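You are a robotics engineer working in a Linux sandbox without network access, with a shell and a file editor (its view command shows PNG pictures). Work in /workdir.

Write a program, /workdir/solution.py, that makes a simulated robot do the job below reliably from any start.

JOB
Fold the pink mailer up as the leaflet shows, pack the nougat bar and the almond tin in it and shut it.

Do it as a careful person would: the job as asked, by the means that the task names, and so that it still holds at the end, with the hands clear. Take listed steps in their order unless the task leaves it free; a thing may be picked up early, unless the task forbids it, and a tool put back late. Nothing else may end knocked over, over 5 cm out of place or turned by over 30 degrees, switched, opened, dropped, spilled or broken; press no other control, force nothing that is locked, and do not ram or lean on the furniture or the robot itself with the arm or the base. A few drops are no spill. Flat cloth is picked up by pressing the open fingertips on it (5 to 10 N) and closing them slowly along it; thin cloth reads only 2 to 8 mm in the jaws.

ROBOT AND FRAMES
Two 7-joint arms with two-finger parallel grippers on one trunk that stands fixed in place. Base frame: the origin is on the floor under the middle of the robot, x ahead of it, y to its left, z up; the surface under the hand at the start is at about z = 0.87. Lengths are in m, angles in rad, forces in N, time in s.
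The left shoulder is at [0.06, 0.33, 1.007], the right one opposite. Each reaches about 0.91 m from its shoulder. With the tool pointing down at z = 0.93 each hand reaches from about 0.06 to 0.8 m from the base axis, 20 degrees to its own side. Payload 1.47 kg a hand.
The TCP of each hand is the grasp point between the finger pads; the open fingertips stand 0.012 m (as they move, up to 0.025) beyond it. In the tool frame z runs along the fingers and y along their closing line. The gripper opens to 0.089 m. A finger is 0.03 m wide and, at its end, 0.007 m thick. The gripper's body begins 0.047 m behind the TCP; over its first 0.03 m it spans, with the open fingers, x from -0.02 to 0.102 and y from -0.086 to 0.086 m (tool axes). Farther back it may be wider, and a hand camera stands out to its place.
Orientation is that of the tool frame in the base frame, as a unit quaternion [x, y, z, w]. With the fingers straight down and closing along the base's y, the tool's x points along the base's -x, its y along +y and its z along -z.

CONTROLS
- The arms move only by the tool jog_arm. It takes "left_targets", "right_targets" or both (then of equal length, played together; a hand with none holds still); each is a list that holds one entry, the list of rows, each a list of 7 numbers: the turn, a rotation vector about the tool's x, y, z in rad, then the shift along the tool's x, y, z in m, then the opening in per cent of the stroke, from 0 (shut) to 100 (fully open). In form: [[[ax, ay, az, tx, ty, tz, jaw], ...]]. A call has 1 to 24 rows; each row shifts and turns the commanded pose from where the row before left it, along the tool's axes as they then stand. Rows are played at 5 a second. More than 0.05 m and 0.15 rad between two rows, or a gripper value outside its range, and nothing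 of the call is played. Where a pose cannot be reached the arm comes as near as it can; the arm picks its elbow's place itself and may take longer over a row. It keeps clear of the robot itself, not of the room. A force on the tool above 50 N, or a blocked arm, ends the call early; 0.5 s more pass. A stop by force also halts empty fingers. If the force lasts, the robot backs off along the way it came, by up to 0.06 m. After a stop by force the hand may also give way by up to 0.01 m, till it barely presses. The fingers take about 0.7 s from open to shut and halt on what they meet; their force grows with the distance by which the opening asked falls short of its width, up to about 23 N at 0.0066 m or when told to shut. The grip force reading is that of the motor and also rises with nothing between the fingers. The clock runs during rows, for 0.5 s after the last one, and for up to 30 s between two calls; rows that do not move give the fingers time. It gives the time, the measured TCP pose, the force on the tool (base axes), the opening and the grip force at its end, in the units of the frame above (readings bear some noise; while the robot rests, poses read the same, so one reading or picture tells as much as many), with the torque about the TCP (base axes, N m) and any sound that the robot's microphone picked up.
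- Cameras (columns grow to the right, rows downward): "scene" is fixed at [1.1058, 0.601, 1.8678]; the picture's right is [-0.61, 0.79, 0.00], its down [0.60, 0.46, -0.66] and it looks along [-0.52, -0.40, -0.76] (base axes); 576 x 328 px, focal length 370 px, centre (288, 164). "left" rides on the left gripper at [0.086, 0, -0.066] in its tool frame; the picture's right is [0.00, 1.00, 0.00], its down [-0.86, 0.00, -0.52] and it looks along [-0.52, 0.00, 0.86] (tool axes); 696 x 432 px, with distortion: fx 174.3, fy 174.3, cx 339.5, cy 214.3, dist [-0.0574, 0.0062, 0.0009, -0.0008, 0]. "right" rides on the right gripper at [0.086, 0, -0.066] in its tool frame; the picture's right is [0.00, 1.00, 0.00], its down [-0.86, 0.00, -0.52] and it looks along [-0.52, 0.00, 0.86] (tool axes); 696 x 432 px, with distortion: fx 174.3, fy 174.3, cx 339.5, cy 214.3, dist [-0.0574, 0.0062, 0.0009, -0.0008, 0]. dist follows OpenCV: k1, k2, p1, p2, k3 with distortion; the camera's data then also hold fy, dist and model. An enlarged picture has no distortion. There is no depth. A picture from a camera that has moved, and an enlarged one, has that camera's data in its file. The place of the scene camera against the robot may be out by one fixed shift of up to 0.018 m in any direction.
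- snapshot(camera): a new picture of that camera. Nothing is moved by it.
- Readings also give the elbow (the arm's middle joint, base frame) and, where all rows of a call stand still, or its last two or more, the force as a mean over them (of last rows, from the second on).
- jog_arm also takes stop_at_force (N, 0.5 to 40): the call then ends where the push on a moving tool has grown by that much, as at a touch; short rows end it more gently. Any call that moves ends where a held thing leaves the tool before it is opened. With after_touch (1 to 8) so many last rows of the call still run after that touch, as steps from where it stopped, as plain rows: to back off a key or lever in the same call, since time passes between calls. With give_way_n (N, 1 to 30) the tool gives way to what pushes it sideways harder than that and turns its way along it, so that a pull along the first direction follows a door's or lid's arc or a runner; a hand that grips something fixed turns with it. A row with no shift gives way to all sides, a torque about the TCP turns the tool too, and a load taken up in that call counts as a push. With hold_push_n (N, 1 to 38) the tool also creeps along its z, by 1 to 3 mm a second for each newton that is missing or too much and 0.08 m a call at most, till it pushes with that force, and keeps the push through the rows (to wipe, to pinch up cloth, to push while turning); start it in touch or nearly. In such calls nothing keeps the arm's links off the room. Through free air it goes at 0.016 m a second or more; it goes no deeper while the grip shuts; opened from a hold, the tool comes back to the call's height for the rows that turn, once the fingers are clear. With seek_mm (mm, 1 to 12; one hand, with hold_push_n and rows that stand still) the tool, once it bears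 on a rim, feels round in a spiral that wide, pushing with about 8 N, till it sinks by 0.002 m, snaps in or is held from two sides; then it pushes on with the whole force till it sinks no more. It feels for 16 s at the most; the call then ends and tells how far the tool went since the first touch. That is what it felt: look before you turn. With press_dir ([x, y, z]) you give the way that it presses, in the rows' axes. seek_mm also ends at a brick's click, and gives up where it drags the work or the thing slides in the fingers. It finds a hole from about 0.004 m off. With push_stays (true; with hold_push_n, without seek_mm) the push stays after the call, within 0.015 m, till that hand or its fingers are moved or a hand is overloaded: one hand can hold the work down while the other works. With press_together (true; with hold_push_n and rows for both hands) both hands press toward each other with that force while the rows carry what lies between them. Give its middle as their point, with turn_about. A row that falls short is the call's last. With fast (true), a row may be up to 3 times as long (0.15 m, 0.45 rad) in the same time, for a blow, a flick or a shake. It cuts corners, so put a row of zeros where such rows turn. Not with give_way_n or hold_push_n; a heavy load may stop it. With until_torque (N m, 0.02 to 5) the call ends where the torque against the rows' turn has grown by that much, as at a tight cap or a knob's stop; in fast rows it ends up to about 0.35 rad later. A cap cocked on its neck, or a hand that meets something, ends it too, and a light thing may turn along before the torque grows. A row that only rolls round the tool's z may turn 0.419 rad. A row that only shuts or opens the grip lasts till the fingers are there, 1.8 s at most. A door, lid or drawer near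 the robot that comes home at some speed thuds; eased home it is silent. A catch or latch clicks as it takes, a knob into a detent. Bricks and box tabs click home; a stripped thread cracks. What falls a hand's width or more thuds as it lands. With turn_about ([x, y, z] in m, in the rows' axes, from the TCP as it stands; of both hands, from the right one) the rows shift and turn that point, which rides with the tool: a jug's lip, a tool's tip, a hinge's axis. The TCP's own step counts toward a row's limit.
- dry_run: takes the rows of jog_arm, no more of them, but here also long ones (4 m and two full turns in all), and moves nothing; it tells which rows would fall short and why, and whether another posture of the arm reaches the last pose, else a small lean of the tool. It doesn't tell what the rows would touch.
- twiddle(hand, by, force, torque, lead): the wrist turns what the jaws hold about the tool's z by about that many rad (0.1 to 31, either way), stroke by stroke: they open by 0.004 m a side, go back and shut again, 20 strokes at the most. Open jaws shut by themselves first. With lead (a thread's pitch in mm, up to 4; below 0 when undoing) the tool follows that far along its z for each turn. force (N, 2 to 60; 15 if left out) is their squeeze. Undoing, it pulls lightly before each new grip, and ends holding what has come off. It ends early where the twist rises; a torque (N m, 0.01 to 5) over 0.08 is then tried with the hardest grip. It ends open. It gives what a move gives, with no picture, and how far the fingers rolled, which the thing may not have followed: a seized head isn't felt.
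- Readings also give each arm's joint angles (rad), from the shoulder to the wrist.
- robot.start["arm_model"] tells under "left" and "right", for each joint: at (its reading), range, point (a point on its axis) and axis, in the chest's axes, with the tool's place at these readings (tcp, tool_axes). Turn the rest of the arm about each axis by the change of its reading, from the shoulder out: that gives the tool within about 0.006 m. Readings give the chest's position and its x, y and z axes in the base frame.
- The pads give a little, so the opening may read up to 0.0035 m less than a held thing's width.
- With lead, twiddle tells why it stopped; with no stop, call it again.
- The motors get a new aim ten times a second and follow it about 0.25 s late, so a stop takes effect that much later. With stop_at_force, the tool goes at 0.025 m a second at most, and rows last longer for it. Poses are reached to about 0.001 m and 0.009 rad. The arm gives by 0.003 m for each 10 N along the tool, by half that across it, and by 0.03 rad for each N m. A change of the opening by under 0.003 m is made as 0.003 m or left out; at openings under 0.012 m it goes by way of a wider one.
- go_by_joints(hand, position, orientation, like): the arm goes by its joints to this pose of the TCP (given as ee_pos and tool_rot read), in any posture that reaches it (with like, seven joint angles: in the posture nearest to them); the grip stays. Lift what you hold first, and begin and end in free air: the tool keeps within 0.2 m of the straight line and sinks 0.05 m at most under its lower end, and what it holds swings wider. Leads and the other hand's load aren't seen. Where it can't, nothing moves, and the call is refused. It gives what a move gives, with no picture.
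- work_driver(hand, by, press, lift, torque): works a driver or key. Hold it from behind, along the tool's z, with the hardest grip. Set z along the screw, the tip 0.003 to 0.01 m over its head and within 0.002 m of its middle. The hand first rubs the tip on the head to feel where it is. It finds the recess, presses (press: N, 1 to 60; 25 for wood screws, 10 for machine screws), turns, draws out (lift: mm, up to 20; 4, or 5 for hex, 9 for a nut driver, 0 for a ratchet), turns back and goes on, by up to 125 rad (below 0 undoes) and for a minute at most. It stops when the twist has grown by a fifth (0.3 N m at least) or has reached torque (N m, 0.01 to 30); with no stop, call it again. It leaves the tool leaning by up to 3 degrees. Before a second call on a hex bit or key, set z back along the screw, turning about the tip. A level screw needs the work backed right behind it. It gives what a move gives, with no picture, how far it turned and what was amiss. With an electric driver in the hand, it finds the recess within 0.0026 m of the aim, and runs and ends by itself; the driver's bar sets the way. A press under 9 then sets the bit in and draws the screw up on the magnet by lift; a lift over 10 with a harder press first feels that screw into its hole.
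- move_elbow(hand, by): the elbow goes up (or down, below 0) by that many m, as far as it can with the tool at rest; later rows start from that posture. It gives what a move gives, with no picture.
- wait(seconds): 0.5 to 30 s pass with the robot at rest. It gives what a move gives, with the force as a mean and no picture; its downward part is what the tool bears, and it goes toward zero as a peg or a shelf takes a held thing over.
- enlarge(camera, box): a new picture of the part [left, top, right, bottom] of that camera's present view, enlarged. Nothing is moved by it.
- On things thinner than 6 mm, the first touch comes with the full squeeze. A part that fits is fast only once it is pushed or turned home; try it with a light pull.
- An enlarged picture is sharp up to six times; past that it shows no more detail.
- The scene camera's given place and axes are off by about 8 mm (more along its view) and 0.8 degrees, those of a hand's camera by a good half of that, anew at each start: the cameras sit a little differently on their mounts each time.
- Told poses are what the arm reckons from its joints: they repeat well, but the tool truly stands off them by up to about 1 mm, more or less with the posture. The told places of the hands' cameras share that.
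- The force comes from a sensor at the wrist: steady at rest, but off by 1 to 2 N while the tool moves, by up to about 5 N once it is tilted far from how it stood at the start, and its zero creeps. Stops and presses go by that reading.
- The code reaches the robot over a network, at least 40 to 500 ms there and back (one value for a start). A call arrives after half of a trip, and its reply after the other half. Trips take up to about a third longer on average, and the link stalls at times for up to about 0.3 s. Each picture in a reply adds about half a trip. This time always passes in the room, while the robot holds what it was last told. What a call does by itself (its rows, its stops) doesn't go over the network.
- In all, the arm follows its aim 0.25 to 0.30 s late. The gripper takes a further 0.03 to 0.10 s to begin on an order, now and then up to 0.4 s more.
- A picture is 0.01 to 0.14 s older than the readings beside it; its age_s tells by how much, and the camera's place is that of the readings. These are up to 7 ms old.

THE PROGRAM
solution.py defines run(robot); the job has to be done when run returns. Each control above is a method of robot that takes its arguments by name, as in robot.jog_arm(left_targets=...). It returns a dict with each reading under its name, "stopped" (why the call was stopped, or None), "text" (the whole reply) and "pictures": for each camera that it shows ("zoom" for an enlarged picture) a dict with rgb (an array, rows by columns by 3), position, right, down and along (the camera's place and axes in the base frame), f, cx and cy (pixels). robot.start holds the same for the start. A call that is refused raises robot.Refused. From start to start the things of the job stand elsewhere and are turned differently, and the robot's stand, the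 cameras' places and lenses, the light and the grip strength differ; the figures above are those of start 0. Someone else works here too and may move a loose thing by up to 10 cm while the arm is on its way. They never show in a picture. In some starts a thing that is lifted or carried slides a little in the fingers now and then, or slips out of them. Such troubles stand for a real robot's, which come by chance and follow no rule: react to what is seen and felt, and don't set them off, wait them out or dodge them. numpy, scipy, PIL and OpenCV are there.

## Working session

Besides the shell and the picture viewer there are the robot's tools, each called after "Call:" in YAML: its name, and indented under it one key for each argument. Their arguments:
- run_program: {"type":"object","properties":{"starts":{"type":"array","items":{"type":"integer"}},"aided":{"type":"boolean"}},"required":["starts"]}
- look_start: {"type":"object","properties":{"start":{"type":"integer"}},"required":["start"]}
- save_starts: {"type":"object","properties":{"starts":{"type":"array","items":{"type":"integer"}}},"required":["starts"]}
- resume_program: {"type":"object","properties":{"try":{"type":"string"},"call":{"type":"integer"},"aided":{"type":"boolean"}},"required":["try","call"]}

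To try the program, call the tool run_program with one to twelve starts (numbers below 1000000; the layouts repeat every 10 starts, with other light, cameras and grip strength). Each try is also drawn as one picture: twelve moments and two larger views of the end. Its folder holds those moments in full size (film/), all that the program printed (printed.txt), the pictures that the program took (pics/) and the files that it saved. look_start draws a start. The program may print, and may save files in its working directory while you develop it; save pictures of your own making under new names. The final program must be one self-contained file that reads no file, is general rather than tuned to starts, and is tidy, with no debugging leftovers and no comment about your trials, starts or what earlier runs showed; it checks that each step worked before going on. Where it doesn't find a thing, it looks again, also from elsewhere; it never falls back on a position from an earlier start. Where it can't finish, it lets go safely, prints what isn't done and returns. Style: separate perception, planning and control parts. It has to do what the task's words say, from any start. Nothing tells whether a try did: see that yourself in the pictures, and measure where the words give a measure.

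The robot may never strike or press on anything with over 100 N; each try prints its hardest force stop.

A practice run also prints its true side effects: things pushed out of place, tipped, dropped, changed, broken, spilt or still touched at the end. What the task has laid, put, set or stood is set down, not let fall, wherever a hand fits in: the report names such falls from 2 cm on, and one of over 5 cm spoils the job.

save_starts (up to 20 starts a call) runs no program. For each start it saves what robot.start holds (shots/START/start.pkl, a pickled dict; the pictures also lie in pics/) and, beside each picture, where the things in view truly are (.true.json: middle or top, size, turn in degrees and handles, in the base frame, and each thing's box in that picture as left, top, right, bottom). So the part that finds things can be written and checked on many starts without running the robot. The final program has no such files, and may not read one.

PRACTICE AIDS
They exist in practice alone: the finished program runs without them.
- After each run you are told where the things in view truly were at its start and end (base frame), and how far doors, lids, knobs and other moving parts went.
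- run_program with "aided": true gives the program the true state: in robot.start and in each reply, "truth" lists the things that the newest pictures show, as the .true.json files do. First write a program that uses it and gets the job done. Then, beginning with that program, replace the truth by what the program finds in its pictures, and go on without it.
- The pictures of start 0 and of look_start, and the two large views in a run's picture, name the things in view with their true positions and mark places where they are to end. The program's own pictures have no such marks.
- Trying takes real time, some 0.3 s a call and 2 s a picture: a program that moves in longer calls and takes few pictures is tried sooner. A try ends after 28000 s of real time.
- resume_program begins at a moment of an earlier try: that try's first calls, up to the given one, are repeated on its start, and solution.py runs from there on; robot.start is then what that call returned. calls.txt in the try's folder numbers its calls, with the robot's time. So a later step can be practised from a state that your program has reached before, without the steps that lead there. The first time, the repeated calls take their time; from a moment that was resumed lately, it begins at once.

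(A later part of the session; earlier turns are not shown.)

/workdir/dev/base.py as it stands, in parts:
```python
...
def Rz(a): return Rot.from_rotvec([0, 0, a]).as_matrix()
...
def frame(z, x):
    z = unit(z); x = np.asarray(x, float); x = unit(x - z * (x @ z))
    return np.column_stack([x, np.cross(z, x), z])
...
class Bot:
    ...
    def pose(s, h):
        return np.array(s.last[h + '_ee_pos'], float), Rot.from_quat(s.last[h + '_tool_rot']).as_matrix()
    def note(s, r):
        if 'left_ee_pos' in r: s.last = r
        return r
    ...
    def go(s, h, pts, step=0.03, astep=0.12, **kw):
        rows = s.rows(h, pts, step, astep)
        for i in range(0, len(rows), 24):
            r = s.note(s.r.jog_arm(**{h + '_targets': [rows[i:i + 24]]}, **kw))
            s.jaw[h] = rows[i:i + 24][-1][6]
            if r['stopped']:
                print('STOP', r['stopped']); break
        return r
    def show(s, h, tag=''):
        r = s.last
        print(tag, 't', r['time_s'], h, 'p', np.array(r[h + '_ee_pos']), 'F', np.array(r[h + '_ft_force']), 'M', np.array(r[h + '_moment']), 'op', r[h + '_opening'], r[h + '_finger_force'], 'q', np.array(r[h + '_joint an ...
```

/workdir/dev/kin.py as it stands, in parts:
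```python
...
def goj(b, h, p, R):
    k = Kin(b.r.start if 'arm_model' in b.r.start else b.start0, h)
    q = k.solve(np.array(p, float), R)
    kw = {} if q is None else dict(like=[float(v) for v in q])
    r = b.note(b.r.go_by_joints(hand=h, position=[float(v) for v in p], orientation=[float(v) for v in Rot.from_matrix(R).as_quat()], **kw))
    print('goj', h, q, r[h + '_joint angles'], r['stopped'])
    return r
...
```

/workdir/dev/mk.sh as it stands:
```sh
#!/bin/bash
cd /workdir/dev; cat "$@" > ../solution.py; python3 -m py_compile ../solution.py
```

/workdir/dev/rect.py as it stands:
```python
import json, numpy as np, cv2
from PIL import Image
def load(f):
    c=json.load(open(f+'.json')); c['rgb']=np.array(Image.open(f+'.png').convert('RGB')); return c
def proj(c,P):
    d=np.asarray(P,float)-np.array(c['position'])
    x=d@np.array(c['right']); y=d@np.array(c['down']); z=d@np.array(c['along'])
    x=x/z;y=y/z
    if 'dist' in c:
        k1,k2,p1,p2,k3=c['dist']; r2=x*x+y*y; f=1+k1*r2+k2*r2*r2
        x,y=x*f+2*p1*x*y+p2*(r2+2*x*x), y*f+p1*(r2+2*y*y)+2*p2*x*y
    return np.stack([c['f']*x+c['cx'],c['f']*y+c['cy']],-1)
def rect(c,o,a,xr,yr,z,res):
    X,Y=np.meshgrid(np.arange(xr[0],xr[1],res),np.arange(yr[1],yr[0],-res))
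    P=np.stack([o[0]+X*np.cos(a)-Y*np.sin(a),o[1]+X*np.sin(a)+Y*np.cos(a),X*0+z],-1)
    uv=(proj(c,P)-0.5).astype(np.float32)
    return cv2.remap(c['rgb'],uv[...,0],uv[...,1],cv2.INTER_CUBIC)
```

View /tmp/g.png

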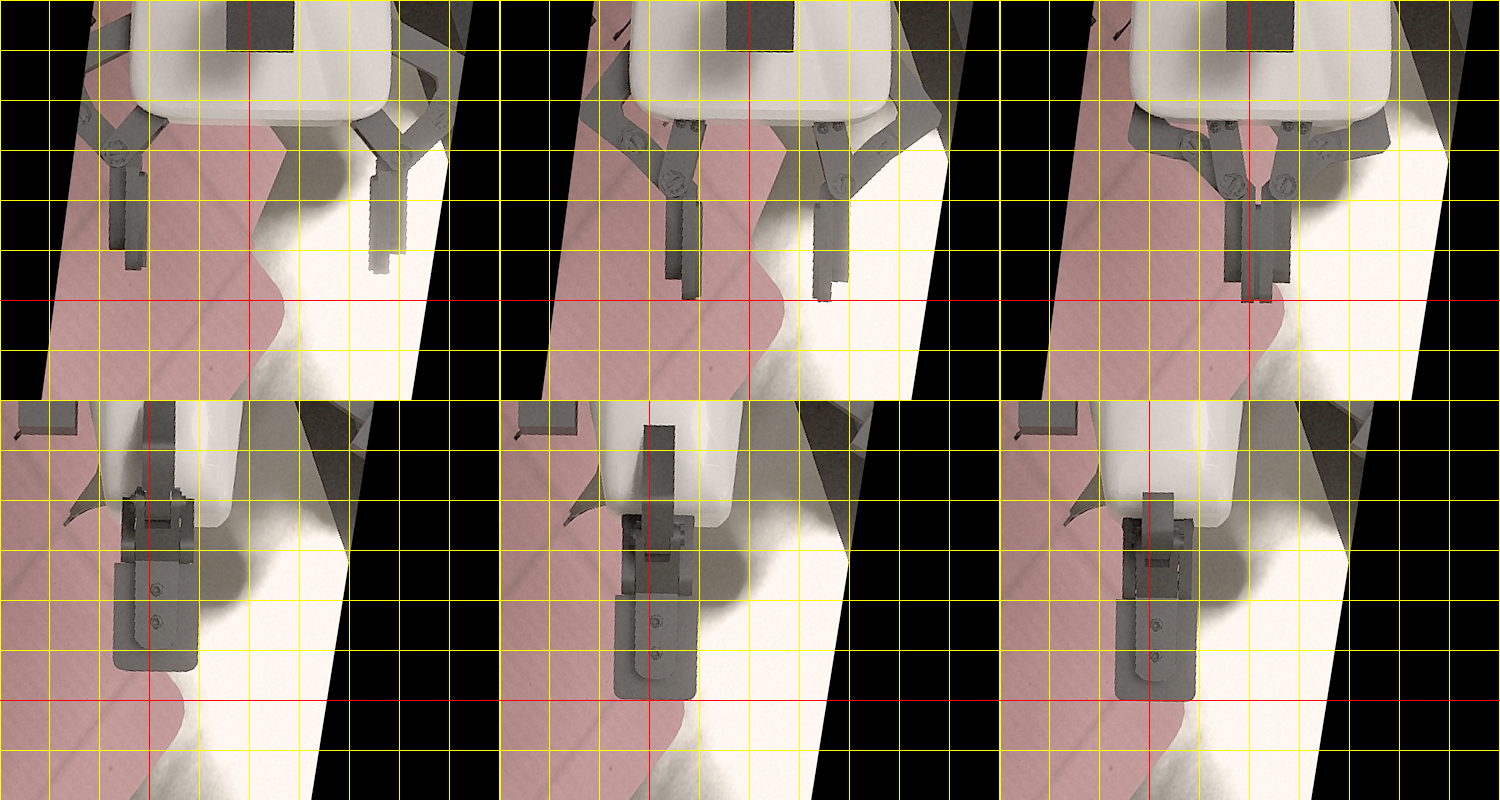

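View /tmp/h.png

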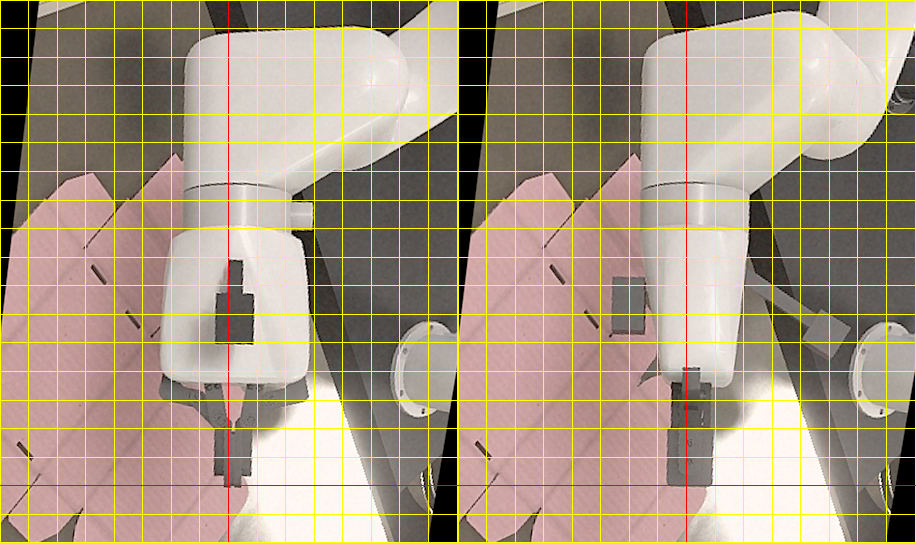

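```bash
cd /workdir/dev; cat > ex.py <<'EOF'

SHORT = {'front wall': 'F', 'back wall': 'B', 'lid': 'lid', 'tuck flap': 'tuck', 'left front ear': 'eLF', 'right front ear': 'eRF', 'left back ear': 'eLB', 'right back ear': 'eRB',
         'left outer wall': 'oL', 'right outer wall': 'oR', 'left wall top': 'tL', 'right wall top': 'tR', 'left inner wall': 'iL', 'right inner wall': 'iR', 'left lid wing': 'wL', 'right lid wing': 'wR'}
def angles(r):
    out = {}
    for t in r.get('truth', []):
        n = t['name'].replace('pink mailer ', '')
        if n in SHORT: out[SHORT[n]] = t.get('now')
        if t['name'] == 'pink mailer': out['box'] = (t['centre'], t['yaw'], t.get('tilt'))
    return out
def angs(r):
    a = angles(r)
    return ' '.join(f'{k}={v}' for k, v in sorted(a.items()) if k == 'box' or abs(v) > 0.5)
def zoom_at(robot, c, P, half):
    d = np.array(P) - c['position']; z = d @ c['along']
    u = c['f'] * (d @ c['right']) / z + c['cx']; v = c['f'] * (d @ c['down']) / z + c['cy']
    w = c['f'] * half / z; hh = w * 328 / 576
    return robot.enlarge(camera='scene', box=[int(max(0, u - w)), int(max(0, v - hh)), int(min(576, u + w)), int(min(328, v + hh))])
TIP = 0.0245
EOF
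cat > e3.py <<'EOF'
def run(robot):
    b = Bot(robot); sc = robot.start['pictures']['scene']
    o = np.array([0.576, 0.013, 0.87]); B = Rz(np.radians(-4.2))
    W = lambda x, y, z: o + B @ (np.array([x, y, z]) / 1000)
    def tcp(tip, R): return tip - R[:, 2] * TIP
    b.go('left', [([0.40, 0.66, 1.22], None, 0)])
    RL = B @ frame([0, -0.5, -0.866], [1, 0, 0])
    goj(b, 'left', [0.45, 0.2, 1.2], RL)
    b.go('left', [(tcp(W(0, 10, 25), RL), RL, 0)])
    b.go('left', [(tcp(W(0, 10, -5), RL), RL, 0)], stop_at_force=5); b.show('left', 'touch')
    r = b.note(robot.jog_arm(left_targets=[[[0] * 7] * 5], hold_push_n=15, push_stays=True, press_dir=[float(v) for v in RL.T @ [0, 0, -1]])); b.show('left', 'hold')
    RR = B @ frame([0, 0, -1], [1, 0, 0])
    b.go('right', [([0.45, -0.6, 1.1], None, 0)])
    goj(b, 'right', tcp(W(35, -140, 120), RR), RR)
    b.go('right', [(tcp(W(35, -135, 15), RR), RR, 0)])
    b.go('right', [(tcp(W(35, -135, -5), RR), RR, 0)], stop_at_force=3); b.show('right', 'table')
    b.note(robot.wait(seconds=0.5)); b.show('right', 'table')
    p, _ = b.pose('right')
    b.go('right', [(p + [0, 0, 0.0008], RR, 0)]); b.show('right', 'lift')
    p, _ = b.pose('right')
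    b.go('right', [(p + B @ [0, 0.02, 0], RR, 0)], stop_at_force=3); b.show('right', 'edge')
    print(angs(zoom_at(robot, sc, W(0, -80, 20), 0.2)))
    pd = [float(v) for v in RR.T @ B @ [0, 1, 0]]
    r = b.note(robot.jog_arm(right_targets=[[[0] * 7] * 5], hold_push_n=5, press_dir=pd)); b.show('right', 'press')
    for i in range(5):
        r = b.note(robot.jog_arm(right_targets=[[[0, 0, 0, 0, 0, -0.001, 0]] * 5], hold_push_n=5, press_dir=pd)); b.show('right', 'up'); print(angs(r), r['stopped'])
    print(angs(zoom_at(robot, sc, W(0, -80, 20), 0.2)))
    b.show('left')
EOF
./mk.sh base.py kin.py ex.py e3.py
```

```text
(no output)
```

Call:
run_program:
  starts: [7]
  aided: true

```text
start 7: the program ran to its end; ended at 34 s after 20 calls; force stops 0; side effects: gift mailer is still touched; picture: runs/007_start7/film.png
truly, at the start (base frame, m): pink mailer middle [0.576, 0.013, 0.871], turned -4.0 degrees; nougat bar middle [0.618, -0.272, 0.879], turned -21.0 degrees; pink mailer inside top [0.576, 0.017, 0.873], turned -4.0 degrees; almond tin middle [0.587, 0.368, 0.88], turned 84.0 degrees; mailer leaflet middle [0.412, 0.534, 1.003], turned 92.0 degrees
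truly, at the end (base frame, m): pink mailer middle [0.577, 0.012, 0.871], turned -4.0 degrees; nougat bar middle [0.618, -0.272, 0.879], turned -21.0 degrees; pink mailer inside top [0.577, 0.016, 0.873], turned -4.0 degrees; almond tin middle [0.587, 0.368, 0.88], turned 84.0 degrees; pink mailer front wall middle [0.571, -0.075, 0.871], turned to 0.0 degrees (shut 90.0, open 0.0); pink mailer back wall middle [0.584, 0.1, 0.871], turned to 0.0 degrees (shut 90.0, open 0.0); pink mailer right front ear middle [0.681, -0.082, 0.872], turned to 0.0 degrees (shut 90.0, open 0.0); pink mailer right outer wall middle [0.697, 0.004, 0.872], turned to 0.0 degrees (shut 90.0, open 0.0); pink mailer left outer wall middle [0.457, 0.021, 0.872], turned to 0.0 degrees (shut 90.0, open 0.0); pink mailer left back ear middle [0.474, 0.107, 0.872], turned to 0.0 degrees (shut 90.0, open 0.0); pink mailer right back ear middle [0.693, 0.091, 0.872], turned to 0.0 degrees (shut 90.0, open 0.0); pink mailer right wall top middle [0.732, 0.001, 0.872], turned to -0.0 degrees (shut 90.0, open 0.0); pink mailer lid middle [0.59, 0.186, 0.871], turned to -0.0 degrees (shut 90.0, open 0.0); pink mailer left front ear middle [0.461, -0.066, 0.872], turned to 0.0 degrees (shut 90.0, open 0.0); pink mailer left wall top middle [0.423, 0.023, 0.872], turned to -0.0 degrees (shut 90.0, open 0.0); pink mailer right inner wall middle [0.766, -0.001, 0.872], turned to -0.0 degrees (shut 90.0, open 0.0)
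truly, parts that move: pink mailer left lid wing turns from 90 (shut) to 0 (open) degrees: 0 at the start, 0 to 0 on the way, 0 at the end; pink mailer left back ear turns from 90 (shut) to 0 (open) degrees: 0 at the start, 0 to 0 on the way, 0 at the end; pink mailer lid turns from 90 (shut) to 0 (open) degrees: 0 at the start, 0 to 0 on the way, -0 at the end; pink mailer tuck flap turns from 90 (shut) to 0 (open) degrees: 0 at the start, 0 to 0 on the way, 0 at the end; pink mailer back wall turns from 90 (shut) to 0 (open) degrees: -0 at the start, -0 to -0 on the way, 0 at the end; pink mailer left wall top turns from 90 (shut) to 0 (open) degrees: -0 at the start, -0 to -0 on the way, -0 at the end; pink mailer left outer wall turns from 90 (shut) to 0 (open) degrees: 0 at the start, 0 to 0 on the way, 0 at the end; pink mailer left inner wall turns from 90 (shut) to 0 (open) degrees: -0 at the start, -0 to -0 on the way, -0 at the end
.5786 0.0357 0.8947] F [-4.1  2.2 14.4] M [-0.02  0.09 -0.02] op 0.0 22.9 q [ 0.335  0.403  0.035  1.813  0.665  0.874 -0.134]
goj right [ 0.3969  0.3492 -0.0516  1.4524  0.0182  1.3405  0.4175] [0.384, 0.354, -0.035, 1.445, 0.009, 1.344, 0.426] None
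STOP stopped in row 1 (right hand): the force on the tool changed by as much as was asked; the commanded pose now lies on the row's line, as far along as the tool got
table t 20.0 right p [ 0.6005 -0.1248  0.8943] F [-0.1  0.   0.5] M [-0.05  0.    0.01] op 0.0 22.0 q [ 0.382  0.428 -0.024  1.689  0.012  1.025  0.424]
table t 21.1 right p [ 0.6006 -0.1246  0.8946] F [-0.1  0.  -0.1] M [-0.01 -0.01  0.01] op 0.0 21.6 q [ 0.382  0.426 -0.024  1.691  0.012  1.023  0.424]
lift t 21.9 right p [ 0.6005 -0.1245  0.8948] F [-0.1  0.2  0.1] M [-0.04 -0.01  0.  ] op 0.0 21.6 q [ 0.386  0.431 -0.026  1.681  0.009  1.035  0.436]
STOP stopped in row 1 (right hand): the force on the tool changed by as much as was asked; the commanded pose now lies on the row's line, as far along as the tool got
edge t 23.3 right p [ 0.6016 -0.1134  0.897 ] F [-0.2  1.5  2.8] M [ 0.05 -0.05  0.01] op 0.0 21.8 q [ 0.389  0.44  -0.016  1.662  0.019  1.037  0.435]
box=([0.577, 0.012, 0.871], -4.0, 0)
press t 25.1 right p [ 0.6026 -0.1093  0.8971] F [ 0.1 -2.   3. ] M [0.02 0.01 0.01] op 0.0 21.8 q [ 0.398  0.449 -0.017  1.648  0.014  1.044  0.454]
up t 26.8 right p [ 0.6024 -0.1011  0.8995] F [-0.1  0.2  0.1] M [-0.02 -0.01 -0.01] op 0.0 22.3 q [ 0.407  0.457 -0.012  1.628  0.014  1.056  0.464]
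box=([0.577, 0.012, 0.871], -4.0, 0) None
up t 28.5 right p [ 0.6035 -0.0899  0.9056] F [0.1 0.  0.1] M [-0.01  0.    0.  ] op 0.0 22.2 q [ 0.421  0.469 -0.007  1.592  0.01   1.079  0.483]
box=([0.577, 0.012, 0.871], -4.0, 0) None
up t 30.1 right p [ 0.6042 -0.0775  0.9101] F [ 0.  -0.1  0.3] M [ 0.02 -0.01  0.  ] op 0.0 22.2 q [ 0.435  0.485 -0.003  1.553  0.009  1.101  0.503]
box=([0.577, 0.012, 0.871], -4.0, 0) None
up t 31.8 right p [ 0.6052 -0.0654  0.915 ] F [0.  0.  0.3] M [0.01 0.   0.  ] op 0.0 21.6 q [0.449 0.503 0.002 1.511 0.005 1.126 0.522]
box=([0.577, 0.012, 0.871], -4.0, 0) None
up t 33.5 right p [ 0.6061 -0.054   0.92  ] F [-0.2 -0.1  0.1] M [ 0.   -0.04  0.  ] op 0.0 21.9 q [0.463 0.52  0.005 1.47  0.003 1.15  0.539]
box=([0.577, 0.012, 0.871], -4.0, 0) None
box=([0.577, 0.012, 0.871], -4.0, 0)
 t 33.5 left p [0.5788 0.0356 0.8947] F [-3.6  2.1 14.6] M [-0.06  0.08 -0.05] op 0.0 22.7 q [ 0.333  0.403  0.037  1.813  0.665  0.874 -0.136]
```

```bash
cd /workdir/dev; cat >> ex.py <<'EOF'
def ext(o): return 0.0122 + 0.055 * np.cos(np.arcsin((o / 2 - 0.009) / 0.055)) - 0.04204
def brief(b, h, tag, toB=None):
    r = b.last
    print(f"{tag:8s} t={r['time_s']:.1f} {h[0]} p={np.round(toB(np.array(r[h + '_ee_pos'])), 1)} F={np.array(r.get(h + '_mean force', r[h + '_ft_force']))} op={r[h + '_opening']} {angs(r)}")
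EOF
cat > e3.py <<'EOF'
def run(robot):
    b = Bot(robot); sc = robot.start['pictures']['scene']
    o = np.array([0.576, 0.013, 0.87]); B = Rz(np.radians(-4.2))
    W = lambda x, y, z: o + B @ (np.array([x, y, z]) / 1000)
    toB = lambda p: B.T @ (p - o) * 1000
    def tcp(tip, R): return tip - R[:, 2] * TIP
    b.go('left', [([0.40, 0.66, 1.22], None, 0)])
    RL = B @ frame([0, -0.6, -0.8], [1, 0, 0])
    goj(b, 'left', [0.45, 0.2, 1.2], RL)
    b.go('left', [(tcp(W(0, 35, 25), RL), RL, 0)])
    b.go('left', [(tcp(W(0, 35, -5), RL), RL, 0)], stop_at_force=5); brief(b, 'left', 'touch', toB)
    r = b.note(robot.jog_arm(left_targets=[[[0] * 7] * 5], hold_push_n=15, push_stays=True, press_dir=[float(v) for v in RL.T @ [0, 0, -1]])); brief(b, 'left', 'hold', toB)
    al = np.radians(8); op = 0.035; J = op / 0.0889 * 100
    RR = B @ frame([0, np.sin(al), -np.cos(al)], [1, 0, 0])
    off = np.array([0, op / 2, ext(op)])
    pad = lambda x, y, z: W(x, y, z) - RR @ off
    b.go('right', [([0.45, -0.6, 1.1], None, J)])
    goj(b, 'right', pad(35, -130, 120), RR)
    b.go('right', [(pad(35, -125, 10), RR, J)])
    tb = lambda p: toB(p + b.pose('right')[1] @ off)
    b.go('right', [(pad(35, -125, -5), RR, J)], stop_at_force=2); brief(b, 'right', 'table', tb)
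    b.note(robot.wait(seconds=0.5)); brief(b, 'right', 'table', tb)
    p, _ = b.pose('right')
    b.go('right', [(p + B @ [0, 0.012, 0], RR, J)], stop_at_force=3); brief(b, 'right', 'edge', tb)
    zoom_at(robot, sc, W(0, -80, 20), 0.2)
    pd = [float(v) for v in RR.T @ B @ [0, 1, 0]]
    r = b.note(robot.jog_arm(right_targets=[[[0] * 6 + [J]] * 5], hold_push_n=4, press_dir=pd)); brief(b, 'right', 'press', tb)
    for i in range(5):
        r = b.note(robot.jog_arm(right_targets=[[[0, 0, 0, *[float(v) for v in RR.T @ [0, 0, 0.001]], J]] * 5], hold_push_n=4, press_dir=pd)); brief(b, 'right', 'up', tb)
    zoom_at(robot, sc, W(0, -80, 20), 0.2)
    brief(b, 'left', 'end', toB)
EOF
./mk.sh base.py kin.py ex.py e3.py
```

```text
(no output)
```

Call:
run_program:
  starts: [7]
  aided: true

```text
start 7: the program ran to its end; ended at 33 s after 19 calls; force stops 0; side effects: gift mailer is still touched; picture: runs/008_start7/film.png
truly, at the start (base frame, m): pink mailer middle [0.576, 0.013, 0.871], turned -4.0 degrees; nougat bar middle [0.618, -0.272, 0.879], turned -21.0 degrees; pink mailer inside top [0.576, 0.017, 0.873], turned -4.0 degrees; almond tin middle [0.587, 0.368, 0.88], turned 84.0 degrees; mailer leaflet middle [0.412, 0.534, 1.003], turned 92.0 degrees
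truly, at the end (base frame, m): pink mailer middle [0.577, 0.012, 0.871], turned -4.0 degrees; nougat bar middle [0.618, -0.272, 0.879], turned -21.0 degrees; pink mailer inside top [0.577, 0.016, 0.873], turned -4.0 degrees; almond tin middle [0.587, 0.368, 0.88], turned 84.0 degrees; pink mailer back wall middle [0.583, 0.1, 0.871], turned to -0.0 degrees (shut 90.0, open 0.0); pink mailer front wall middle [0.571, -0.075, 0.872], turned to 0.2 degrees (shut 90.0, open 0.0); pink mailer right front ear middle [0.68, -0.082, 0.872], turned to -0.0 degrees (shut 90.0, open 0.0); pink mailer right back ear middle [0.693, 0.091, 0.872], turned to 0.0 degrees (shut 90.0, open 0.0); pink mailer left back ear middle [0.474, 0.107, 0.872], turned to 0.0 degrees (shut 90.0, open 0.0); pink mailer lid middle [0.59, 0.186, 0.872], turned to 0.0 degrees (shut 90.0, open 0.0); pink mailer right outer wall middle [0.697, 0.004, 0.872], turned to 0.0 degrees (shut 90.0, open 0.0); pink mailer left outer wall middle [0.457, 0.021, 0.872], turned to 0.0 degrees (shut 90.0, open 0.0); pink mailer left front ear middle [0.461, -0.066, 0.872], turned to -0.0 degrees (shut 90.0, open 0.0); pink mailer right wall top middle [0.732, 0.001, 0.872], turned to -0.0 degrees (shut 90.0, open 0.0); pink mailer right lid wing middle [0.69, 0.18, 0.872], turned to 0.0 degrees (shut 90.0, open 0.0); pink mailer left lid wing middle [0.49, 0.194, 0.872], turned to 0.0 degrees (shut 90.0, open 0.0)
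truly, parts that move: pink mailer left lid wing turns from 90 (shut) to 0 (open) degrees: 0 at the start, 0 to 0 on the way, 0 at the end; pink mailer left back ear turns from 90 (shut) to 0 (open) degrees: 0 at the start, 0 to 0 on the way, 0 at the end; pink mailer lid turns from 90 (shut) to 0 (open) degrees: 0 at the start, 0 to 0 on the way, 0 at the end; pink mailer tuck flap turns from 90 (shut) to 0 (open) degrees: 0 at the start, 0 to 0 on the way, 0 at the end; pink mailer back wall turns from 90 (shut) to 0 (open) degrees: -0 at the start, -0 to 0.5 on the way, -0 at the end; pink mailer left wall top turns from 90 (shut) to 0 (open) degrees: -0 at the start, -0 to -0 on the way, -0 at the end; pink mailer left outer wall turns from 90 (shut) to 0 (open) degrees: 0 at the start, 0 to 0 on the way, 0 at the end; pink mailer left inner wall turns from 90 (shut) to 0 (open) degrees: -0 at the start, -0 to -0 on the way, -0 at the end
goj left [ 0.2221 -0.2272 -0.231   1.7397  0.5923  1.6604 -0.0319] [0.199, -0.227, -0.209, 1.742, 0.595, 1.658, -0.04] None
STOP stopped in row 2 (left hand): the force on the tool changed by as much as was asked; the commanded pose now lies on the row's line, as far along as the tool got
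touch    t=10.8 l p=[ 0.9 50.2 25.2] F=[ 0.  -0.1  1.2] op=0.0 box=([0.577, 0.013, 0.871], -4.0, 0)
hold     t=12.4 l p=[ 0.9 50.3 23.9] F=[-3.08  1.78 11.52] op=0.0 box=([0.577, 0.012, 0.871], -4.0, 0)
goj right [ 0.3832  0.3338 -0.0478  1.4857  0.1504  1.2695  0.3709] [0.339, 0.333, 0.009, 1.489, 0.129, 1.264, 0.384] None
STOP stopped in row 1 (right hand): the force on the tool changed by as much as was asked; the commanded pose now lies on the row's line, as far along as the tool got
table    t=20.2 r p=[  35.4 -124.7    0.5] F=[-0.3  0.   0. ] op=0.0352 box=([0.577, 0.012, 0.871], -4.0, 0)
table    t=21.3 r p=[  35.3 -124.8    0.8] F=[-0.13 -0.04  0.06] op=0.0352 box=([0.577, 0.012, 0.871], -4.0, 0)
STOP stopped in row 1 (right hand): the force on the tool changed by as much as was asked; the commanded pose now lies on the row's line, as far along as the tool got
edge     t=22.4 r p=[  35.4 -122.2    0.8] F=[-0.1 -0.1  0.1] op=0.0352 box=([0.577, 0.012, 0.871], -4.0, 0)
press    t=24.2 r p=[  35.4 -119.2    0.5] F=[-0.56 -2.16  0.95] op=0.0361 box=([0.577, 0.012, 0.871], -4.0, 0)
up       t=25.9 r p=[  35.3 -118.9    4.5] F=[ 1.  -3.8 -0.9] op=0.0361 F=3.5 box=([0.577, 0.012, 0.872], -4.0, 0)
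up       t=27.5 r p=[  35.2 -118.5    8.6] F=[-0.2 -3.3 -1.5] op=0.0361 F=5.8 box=([0.577, 0.012, 0.872], -4.0, 1)
up       t=29.2 r p=[  34.9 -113.3   15. ] F=[-0.4 -0.2 -0.2] op=0.0352 box=([0.577, 0.012, 0.871], -4.0, 0)
up       t=30.8 r p=[  35.4 -103.8   20.5] F=[-0.1  0.1 -0.1] op=0.0352 box=([0.577, 0.012, 0.871], -4.0, 0)
up       t=32.5 r p=[ 34.8 -95.1  25.3] F=[-0.1  0.2 -0.1] op=0.0352 box=([0.577, 0.012, 0.871], -4.0, 0)
end      t=32.5 l p=[ 1.2 50.3 23.9] F=[-3.5  2.2 15.1] op=0.0 box=([0.577, 0.012, 0.871], -4.0, 0)
```

```bash
cd /workdir/dev; cat > e3.py <<'EOF'
def run(robot):
    b = Bot(robot); sc = robot.start['pictures']['scene']
    o = np.array([0.576, 0.013, 0.87]); B = Rz(np.radians(-4.2))
    W = lambda x, y, z: o + B @ (np.array([x, y, z]) / 1000)
    toB = lambda p: B.T @ (p - o) * 1000
    def tcp(tip, R): return tip - R[:, 2] * TIP
    b.go('left', [([0.40, 0.66, 1.22], None, 0)])
    RL = B @ frame([0, -0.707, -0.707], [1, 0, 0])
    goj(b, 'left', [0.45, 0.2, 1.2], RL)
    b.go('left', [(tcp(W(0, 15, 25), RL), RL, 0)])
    b.go('left', [(tcp(W(0, 15, -5), RL), RL, 0)], stop_at_force=5)
    r = b.note(robot.jog_arm(left_targets=[[[0] * 7] * 8], hold_push_n=20, push_stays=True, press_dir=[float(v) for v in RL.T @ [0, 0, -1]])); brief(b, 'left', 'hold', toB)
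    al = np.radians(8); op = 0.035; J = op / 0.0889 * 100
    RR = B @ frame([0, np.sin(al), -np.cos(al)], [1, 0, 0])
    off = np.array([0, op / 2, ext(op)])
    pad = lambda x, y, z: W(x, y, z) - RR @ off
    b.go('right', [([0.45, -0.6, 1.1], None, J)])
    goj(b, 'right', pad(35, -130, 120), RR)
    b.go('right', [(pad(35, -125, 10), RR, J)])
    tb = lambda p: toB(p + b.pose('right')[1] @ off)
    b.go('right', [(pad(35, -125, -5), RR, J)], stop_at_force=4); brief(b, 'right', 'table', tb)
    zoom_at(robot, sc, W(0, -80, 20), 0.2)
    pd = [float(v) for v in RR.T @ B @ [0, 1, 0]]
    r = b.note(robot.jog_arm(right_targets=[[[0] * 6 + [J]] * 10], hold_push_n=9, press_dir=pd)); brief(b, 'right', 'press', tb)
    for i in range(8):
        r = b.note(robot.jog_arm(right_targets=[[[0, 0, 0, *[float(v) for v in RR.T @ [0, 0, 0.001]], J]] * 5 + [[0] * 6 + [J]] * 3], hold_push_n=9 if i < 4 else 5, press_dir=pd)); brief(b, 'right', 'up', tb)
    zoom_at(robot, sc, W(0, -80, 20), 0.2)
    def arc(th, r): return pad(35, -56.5 - r * np.cos(np.radians(th)), 1.5 + r * np.sin(np.radians(th)))
    def rest(tag):
        b.note(robot.wait(seconds=0.5)); brief(b, 'right', tag, tb)
    for th, r in ((52, 62), (62, 60), (72, 56), (82, 52), (92, 52)):
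        b.go('right', [(arc(th, r), RR, J)], step=0.003); rest(f'arc{th}')
    zoom_at(robot, sc, W(0, -80, 20), 0.2)
    for th in (85, 75, 65, 55):
        b.go('right', [(arc(th, 56), RR, J)], step=0.003); rest(f'back{th}')
    b.go('right', [(arc(70, 110), RR, J)], step=0.01); rest('free')
    b.note(robot.wait(seconds=10)); brief(b, 'right', 'wait', tb)
    zoom_at(robot, sc, W(0, -80, 20), 0.2)
EOF
./mk.sh base.py kin.py ex.py e3.py
```

```text
(no output)
```

Call:
run_program:
  starts: [7]
  aided: true

```text
start 7: the program ran to its end; ended at 83 s after 44 calls; force stops 0; side effects: gift mailer is still touched; picture: runs/009_start7/film.png
truly, at the start (base frame, m): pink mailer middle [0.576, 0.013, 0.871], turned -4.0 degrees; nougat bar middle [0.618, -0.272, 0.879], turned -21.0 degrees; pink mailer inside top [0.576, 0.017, 0.873], turned -4.0 degrees; almond tin middle [0.587, 0.368, 0.88], turned 84.0 degrees; mailer leaflet middle [0.412, 0.534, 1.003], turned 92.0 degrees
truly, at the end (base frame, m): pink mailer middle [0.578, 0.013, 0.871], turned -4.0 degrees; nougat bar middle [0.618, -0.272, 0.879], turned -21.0 degrees; pink mailer inside top [0.579, 0.017, 0.873], turned -4.0 degrees; almond tin middle [0.587, 0.368, 0.88], turned 84.0 degrees; pink mailer back wall middle [0.584, 0.101, 0.872], turned to 0.0 degrees (shut 90.0, open 0.0); pink mailer front wall middle [0.573, -0.074, 0.871], turned to -0.0 degrees (shut 90.0, open 0.0); pink mailer right back ear middle [0.694, 0.093, 0.872], turned to 0.0 degrees (shut 90.0, open 0.0); pink mailer left back ear middle [0.474, 0.107, 0.872], turned to 0.0 degrees (shut 90.0, open 0.0); pink mailer right outer wall middle [0.698, 0.006, 0.871], turned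 to 0.0 degrees (shut 90.0, open 0.0); pink mailer left outer wall middle [0.459, 0.021, 0.872], turned to 0.0 degrees (shut 90.0, open 0.0); pink mailer lid middle [0.59, 0.188, 0.872], turned to -0.0 degrees (shut 90.0, open 0.0); pink mailer right front ear middle [0.683, -0.08, 0.872], turned to 0.0 degrees (shut 90.0, open 0.0); pink mailer right wall top middle [0.733, 0.003, 0.872], turned to -0.0 degrees (shut 90.0, open 0.0); pink mailer left wall top middle [0.424, 0.024, 0.872], turned to -0.0 degrees (shut 90.0, open 0.0); pink mailer left front ear middle [0.463, -0.066, 0.872], turned to 0.0 degrees (shut 90.0, open 0.0); pink mailer right lid wing middle [0.69, 0.181, 0.872], turned to 0.0 degrees (shut 90.0, open 0.0)
truly, parts that move: pink mailer left lid wing turns from 90 (shut) to 0 (open) degrees: 0 at the start, 0 to 0 on the way, 0 at the end; pink mailer left back ear turns from 90 (shut) to 0 (open) degrees: 0 at the start, 0 to 0 on the way, 0 at the end; pink mailer lid turns from 90 (shut) to 0 (open) degrees: 0 at the start, 0 to 0 on the way, -0 at the end; pink mailer tuck flap turns from 90 (shut) to 0 (open) degrees: 0 at the start, 0 to 0 on the way, 0 at the end; pink mailer back wall turns from 90 (shut) to 0 (open) degrees: -0 at the start, -0 to -0 on the way, 0 at the end; pink mailer left wall top turns from 90 (shut) to 0 (open) degrees: -0 at the start, -0 to -0 on the way, -0 at the end; pink mailer left outer wall turns from 90 (shut) to 0 (open) degrees: 0 at the start, 0 to 0 on the way, 0 at the end; pink mailer left inner wall turns from 90 (shut) to 0 (open) degrees: -0 at the start, -0 to -0 on the way, -0 at the end
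1.274, 0.379] None
STOP stopped in row 1 (right hand): the force on the tool changed by as much as was asked; the commanded pose now lies on the row's line, as far along as the tool got
table    t=20.6 r p=[  34.3 -124.9    0.5] F=[-0.3  0.   0.3] op=0.0352 box=([0.577, 0.012, 0.871], -4.0, 0)
press    t=23.4 r p=[  36.5 -117.5    0.6] F=[-0.85 -6.27  1.44] op=0.0367 box=([0.578, 0.013, 0.871], -4.0, 0)
up       t=25.6 r p=[  36.5 -117.4    4. ] F=[ 0.29 -8.54 -0.58] op=0.0367 F=3.0 box=([0.578, 0.013, 0.871], -4.0, 0)
up       t=27.9 r p=[  36.7 -116.     8.7] F=[ 0.16 -8.11 -0.87] op=0.0367 F=7.2 box=([0.578, 0.014, 0.871], -4.0, 0)
up       t=30.1 r p=[  36.8 -115.2   13.6] F=[ 1.26 -8.73 -1.42] op=0.0367 F=11.6 box=([0.578, 0.014, 0.872], -4.0, 0)
up       t=32.4 r p=[ 34.2 -97.6  19.8] F=[-0.1   0.21 -0.02] op=0.0352 box=([0.578, 0.014, 0.871], -4.0, 0)
up       t=34.6 r p=[ 34.6 -78.8  25.3] F=[-0.13  0.06  0.08] op=0.0352 box=([0.578, 0.014, 0.871], -4.0, 0)
up       t=36.9 r p=[ 34.4 -59.6  30.5] F=[-0.17  0.06 -0.04] op=0.0352 box=([0.578, 0.014, 0.871], -4.0, 0)
up       t=39.1 r p=[ 34.7 -41.2  34.8] F=[-0.05 -0.13  0.2 ] op=0.0352 box=([0.578, 0.014, 0.871], -4.0, 0)
up       t=41.3 r p=[ 34.2 -23.   40.4] F=[-0.22 -0.05 -0.08] op=0.0352 box=([0.578, 0.014, 0.871], -4.0, 0)
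arc52    t=48.9 r p=[ 34.8 -94.8  50.4] F=[-0.2  -0.02 -0.02] op=0.0352 box=([0.578, 0.014, 0.871], -4.0, 0)
arc62    t=51.4 r p=[ 35.5 -85.2  54.4] F=[-0.21 -0.08  0.13] op=0.0352 box=([0.578, 0.014, 0.871], -4.0, 0)
arc72    t=54.0 r p=[ 34.9 -73.8  55.4] F=[-0.09 -0.28  0.13] op=0.0352 box=([0.578, 0.014, 0.871], -4.0, 0)
arc82    t=56.5 r p=[ 34.9 -64.1  53.1] F=[-0.09 -0.13  0.28] op=0.0352 box=([0.578, 0.014, 0.871], -4.0, 0)
arc92    t=59.1 r p=[ 35.  -55.3  53.3] F=[ 0.   -0.12  0.17] op=0.0352 box=([0.578, 0.014, 0.871], -4.0, 0)
back85   t=61.6 r p=[ 35.  -60.6  57.6] F=[0.07 0.03 0.05] op=0.0352 box=([0.578, 0.014, 0.871], -4.0, 0)
back75   t=64.1 r p=[ 34.8 -71.5  55.4] F=[-0.09  0.21  0.26] op=0.0352 box=([0.578, 0.014, 0.871], -4.0, 0)
back65   t=66.8 r p=[ 35.5 -79.9  52.5] F=[ 0.08 -0.03  0.12] op=0.0352 box=([0.578, 0.014, 0.871], -4.0, 0)
back55   t=69.4 r p=[ 35.  -88.6  47.2] F=[0.08 0.24 0.3 ] op=0.0352 box=([0.578, 0.014, 0.871], -4.0, 0)
free     t=72.5 r p=[ 35.2 -94.  104.8] F=[-0.08 -0.04  0.25] op=0.0352 box=([0.578, 0.013, 0.871], -4.0, 0)
wait     t=83.1 r p=[ 35.2 -94.  104.9] F=[-0.11 -0.01  0.26] op=0.0352 box=([0.578, 0.013, 0.871], -4.0, 0)
```

```bash
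cd /workdir/dev; cat > e3.py <<'EOF'
def run(robot):
    b = Bot(robot); sc = robot.start['pictures']['scene']
    o = np.array([0.576, 0.013, 0.87]); B = Rz(np.radians(-4.2))
    W = lambda x, y, z: o + B @ (np.array([x, y, z]) / 1000)
    toB = lambda p: B.T @ (p - o) * 1000
    def tcp(tip, R): return tip - R[:, 2] * TIP
    b.go('left', [([0.40, 0.66, 1.22], None, 0)])
    RL = B @ frame([0, -0.707, -0.707], [1, 0, 0])
    goj(b, 'left', [0.45, 0.2, 1.2], RL)
    b.go('left', [(tcp(W(30, 15, 25), RL), RL, 0)])
    b.go('left', [(tcp(W(30, 15, -5), RL), RL, 0)], stop_at_force=5)
    r = b.note(robot.jog_arm(left_targets=[[[0] * 7] * 8], hold_push_n=32, push_stays=True, press_dir=[float(v) for v in RL.T @ [0, 0, -1]])); brief(b, 'left', 'hold', toB)
    al = np.radians(4); op = 0.05; J = op / 0.0889 * 100
    RR = B @ frame([0, np.sin(al), -np.cos(al)], [1, 0, 0])
    off = np.array([0, op / 2, ext(op)])
    pad = lambda x, y, z: W(x, y, z) - RR @ off
    b.go('right', [([0.45, -0.6, 1.1], None, J)])
    goj(b, 'right', pad(30, -130, 120), RR)
    b.go('right', [(pad(30, -125, 10), RR, J)])
    tb = lambda p: toB(p + b.pose('right')[1] @ off)
    b.go('right', [(pad(30, -123, -5), RR, J)], stop_at_force=4)
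    b.go('right', [(b.pose('right')[0] - [0, 0, 0.001], RR, J)]); brief(b, 'right', 'table', tb)
    zoom_at(robot, sc, W(0, -80, 20), 0.2)
    pd = [float(v) for v in RR.T @ B @ [0, 1, 0]]
    r = b.note(robot.jog_arm(right_targets=[[[0] * 6 + [J]] * 10], hold_push_n=14, press_dir=pd)); brief(b, 'right', 'press', tb)
    def arc(th, r): return pad(30, -56.5 - r * np.cos(np.radians(th)), 1.5 + r * np.sin(np.radians(th)))
    for t0 in (0, 10, 20, 30):
        rows = [[0, 0, 0, *[float(v) for v in RR.T @ (arc(t + 2, 63) - arc(t, 63))], J] for t in range(t0, t0 + 10, 2)]
        r = b.note(robot.jog_arm(right_targets=[rows + [[0] * 6 + [J]] * 2], hold_push_n=14 if t0 < 25 else 8, press_dir=pd)); brief(b, 'right', 'up', tb)
    zoom_at(robot, sc, W(0, -80, 20), 0.2)
    def rest(tag):
        b.note(robot.wait(seconds=0.5)); brief(b, 'right', tag, tb)
    for th, r in ((52, 60), (62, 58), (72, 56), (82, 52), (92, 52)):
        b.go('right', [(arc(th, r), RR, J)], step=0.003); rest(f'arc{th}')
    zoom_at(robot, sc, W(0, -80, 20), 0.2)
    for th in (85, 75, 65, 55):
        b.go('right', [(arc(th, 56), RR, J)], step=0.003); rest(f'back{th}')
    b.go('right', [(arc(60, 110), RR, J)], step=0.01); rest('free')
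    b.note(robot.wait(seconds=10)); brief(b, 'right', 'wait', tb)
    zoom_at(robot, sc, W(0, -80, 20), 0.2)
EOF
./mk.sh base.py kin.py ex.py e3.py
```

```text
(no output)
```

Call:
run_program:
  starts: [7]
  aided: true

```text
start 7: the program ran to its end; ended at 71 s after 40 calls; force stops 0; side effects: gift mailer is still touched; picture: runs/010_start7/film.png
truly, at the start (base frame, m): pink mailer middle [0.576, 0.013, 0.871], turned -4.0 degrees; nougat bar middle [0.618, -0.272, 0.879], turned -21.0 degrees; pink mailer inside top [0.576, 0.017, 0.873], turned -4.0 degrees; almond tin middle [0.587, 0.368, 0.88], turned 84.0 degrees; mailer leaflet middle [0.412, 0.534, 1.003], turned 92.0 degrees
truly, at the end (base frame, m): pink mailer middle [0.58, 0.013, 0.871], turned -4.0 degrees; nougat bar middle [0.618, -0.272, 0.879], turned -21.0 degrees; pink mailer inside top [0.581, 0.017, 0.873], turned -4.0 degrees; almond tin middle [0.587, 0.368, 0.88], turned 84.0 degrees; pink mailer back wall middle [0.587, 0.1, 0.871], turned to 0.0 degrees (shut 90.0, open 0.0); pink mailer right back ear middle [0.696, 0.091, 0.872], turned to 0.0 degrees (shut 90.0, open 0.0); pink mailer right outer wall middle [0.7, 0.004, 0.872], turned to 0.1 degrees (shut 90.0, open 0.0); pink mailer front wall middle [0.574, -0.074, 0.877], turned to 10.2 degrees (shut 90.0, open 0.0); pink mailer right wall top middle [0.735, 0.001, 0.872], turned to -0.0 degrees (shut 90.0, open 0.0); pink mailer right front ear middle [0.684, -0.081, 0.877], turned to 0.0 degrees (shut 90.0, open 0.0); pink mailer lid middle [0.593, 0.187, 0.871], turned to -0.0 degrees (shut 90.0, open 0.0); pink mailer left back ear middle [0.477, 0.107, 0.872], turned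 to 0.0 degrees (shut 90.0, open 0.0); pink mailer left outer wall middle [0.461, 0.021, 0.872], turned to 0.0 degrees (shut 90.0, open 0.0); pink mailer right lid wing middle [0.693, 0.18, 0.872], turned to 0.0 degrees (shut 90.0, open 0.0); pink mailer right inner wall middle [0.769, -0.001, 0.872], turned to -0.0 degrees (shut 90.0, open 0.0); pink mailer left front ear middle [0.464, -0.065, 0.877], turned to 0.0 degrees (shut 90.0, open 0.0)
truly, parts that move: pink mailer left lid wing turns from 90 (shut) to 0 (open) degrees: 0 at the start, 0 to 0 on the way, 0 at the end; pink mailer left back ear turns from 90 (shut) to 0 (open) degrees: 0 at the start, 0 to 0 on the way, 0 at the end; pink mailer lid turns from 90 (shut) to 0 (open) degrees: 0 at the start, 0 to 0 on the way, -0 at the end; pink mailer tuck flap turns from 90 (shut) to 0 (open) degrees: 0 at the start, 0 to 0 on the way, 0 at the end; pink mailer back wall turns from 90 (shut) to 0 (open) degrees: -0 at the start, -0 to -0 on the way, 0 at the end; pink mailer left wall top turns from 90 (shut) to 0 (open) degrees: -0 at the start, -0 to -0 on the way, -0 at the end; pink mailer left outer wall turns from 90 (shut) to 0 (open) degrees: 0 at the start, 0 to 0 on the way, 0 at the end; pink mailer left inner wall turns from 90 (shut) to 0 (open) degrees: -0 at the start, -0 to -0 on the way, -0 at the end
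 (left hand): the force on the tool changed by as much as was asked; the commanded pose now lies on the row's line, as far along as the tool got
hold     t=12.6 l p=[32.8 33.3 23.7] F=[-8.49  4.76 24.89] op=0.0 box=([0.579, 0.012, 0.871], -4.0, 0)
goj right [ 0.4308  0.3589 -0.0553  1.4467  0.0852  1.3068  0.4315] [0.419, 0.361, -0.04, 1.447, 0.077, 1.304, 0.436] None
STOP stopped in row 1 (right hand): the force on the tool changed by as much as was asked; the commanded pose now lies on the row's line, as far along as the tool got
table    t=21.7 r p=[  30.1 -123.9    0. ] F=[-0.4  0.5  2.9] op=0.0504 box=([0.579, 0.012, 0.871], -4.0, 0)
press    t=24.6 r p=[  31.5 -117.9   -0.3] F=[ -3.05 -10.5    4.56] op=0.0528 box=([0.58, 0.012, 0.871], -4.0, 0)
up       t=26.6 r p=[  31.5 -117.4    6.9] F=[ -1.46 -13.85  -0.09] op=0.0528 F=6.6 box=([0.58, 0.013, 0.871], -4.0, 0)
up       t=28.6 r p=[  31.6 -114.6   18.4] F=[ -1.78 -13.73   0.09] op=0.0528 F=17.3 box=([0.58, 0.013, 0.871], -4.0, 0)
up       t=30.8 r p=[  31.7 -109.6   30.1] F=[ -2.21 -12.25   2.54] op=0.0524 F=28.9 box=([0.58, 0.013, 0.871], -4.0, 0)
up       t=32.8 r p=[ 29.5 -93.4  38.8] F=[-0.31  0.03 -0.01] op=0.0499 F=10.2 box=([0.58, 0.013, 0.871], -4.0, 0)
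arc52    t=35.5 r p=[ 30.6 -93.5  49.4] F=[ 0.04  0.14 -0.01] op=0.0499 F=10.2 box=([0.58, 0.013, 0.871], -4.0, 0)
arc62    t=38.1 r p=[ 29.6 -84.   53.4] F=[-0.27 -0.21 -0.06] op=0.0499 F=10.2 box=([0.58, 0.013, 0.871], -4.0, 0)
arc72    t=40.6 r p=[ 30.2 -73.3  54.9] F=[-0.22 -0.01 -0.14] op=0.0499 F=10.2 box=([0.58, 0.013, 0.871], -4.0, 0)
arc82    t=43.1 r p=[ 30.1 -63.4  52.6] F=[-0.11  0.02  0.1 ] op=0.0499 F=10.2 box=([0.58, 0.013, 0.871], -4.0, 0)
arc92    t=45.5 r p=[ 30.1 -55.1  54. ] F=[-0.21 -0.15  0.05] op=0.0499 F=10.2 box=([0.58, 0.013, 0.871], -4.0, 0)
back85   t=48.2 r p=[ 29.8 -60.5  57.1] F=[ 0.01  0.12 -0.09] op=0.0499 F=10.2 box=([0.58, 0.013, 0.871], -4.0, 0)
back75   t=50.9 r p=[ 30.6 -71.6  55.5] F=[-0.05  0.2   0.11] op=0.0499 F=10.2 box=([0.58, 0.013, 0.871], -4.0, 0)
back65   t=54.2 r p=[ 28.8 -80.   52.5] F=[-0.16  0.21  0.12] op=0.0499 F=10.2 box=([0.58, 0.013, 0.871], -4.0, 0)
back55   t=56.8 r p=[ 30.2 -88.2  47.4] F=[0.06 0.32 0.29] op=0.0499 F=10.2 box=([0.58, 0.013, 0.871], -4.0, 0)
free     t=59.7 r p=[  30.5 -111.9   96.4] F=[0.06 0.08 0.08] op=0.0499 F=10.2 box=([0.58, 0.013, 0.871], -4.0, 0)
wait     t=70.3 r p=[  30.4 -111.9   96.4] F=[0.07 0.1  0.16] op=0.0499 F=10.2 box=([0.58, 0.013, 0.871], -4.0, 0)
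```

```bash
cd /workdir; cat > /tmp/t.py <<'EOF'
exec(open('/workdir/dev/rect.py').read())
ims=[]
for s in range(10):
    best=None
    c=load(f'/workdir/shots/{s+10 if s in (0,1,2,5,7,8) else s}/pics/000_scene')
    res=0.004
    im=rect(c,(0,0),-np.pi/2,(-0.8,0.9),(0.0,1.1),0.87,res)
    for x in np.arange(0,1.1,0.1):
        v=int((1.1-x)/res); cv2.line(im,(0,v),(im.shape[1] if abs(x-0.3)<0.01 else 10,v),(255,255,0),1); cv2.putText(im,f'{x:.1f}',(10,v),0,0.3,(255,255,0))
    for y in np.arange(-0.8,0.9,0.2):
        u=int((0.8-y)/res); cv2.line(im,(u,0),(u,10),(255,255,0),1); cv2.putText(im,f'{y:.1f}',(u,20),0,0.3,(255,255,0))
    ims.append(im)
ims+= [ims[0]*0]*2
Image.fromarray(np.vstack([np.hstack(ims[i:i+4]) for i in (0,4,8)])).save('/tmp/g.png')
EOF
python3 /tmp/t.py
```

```text
(no output)
```

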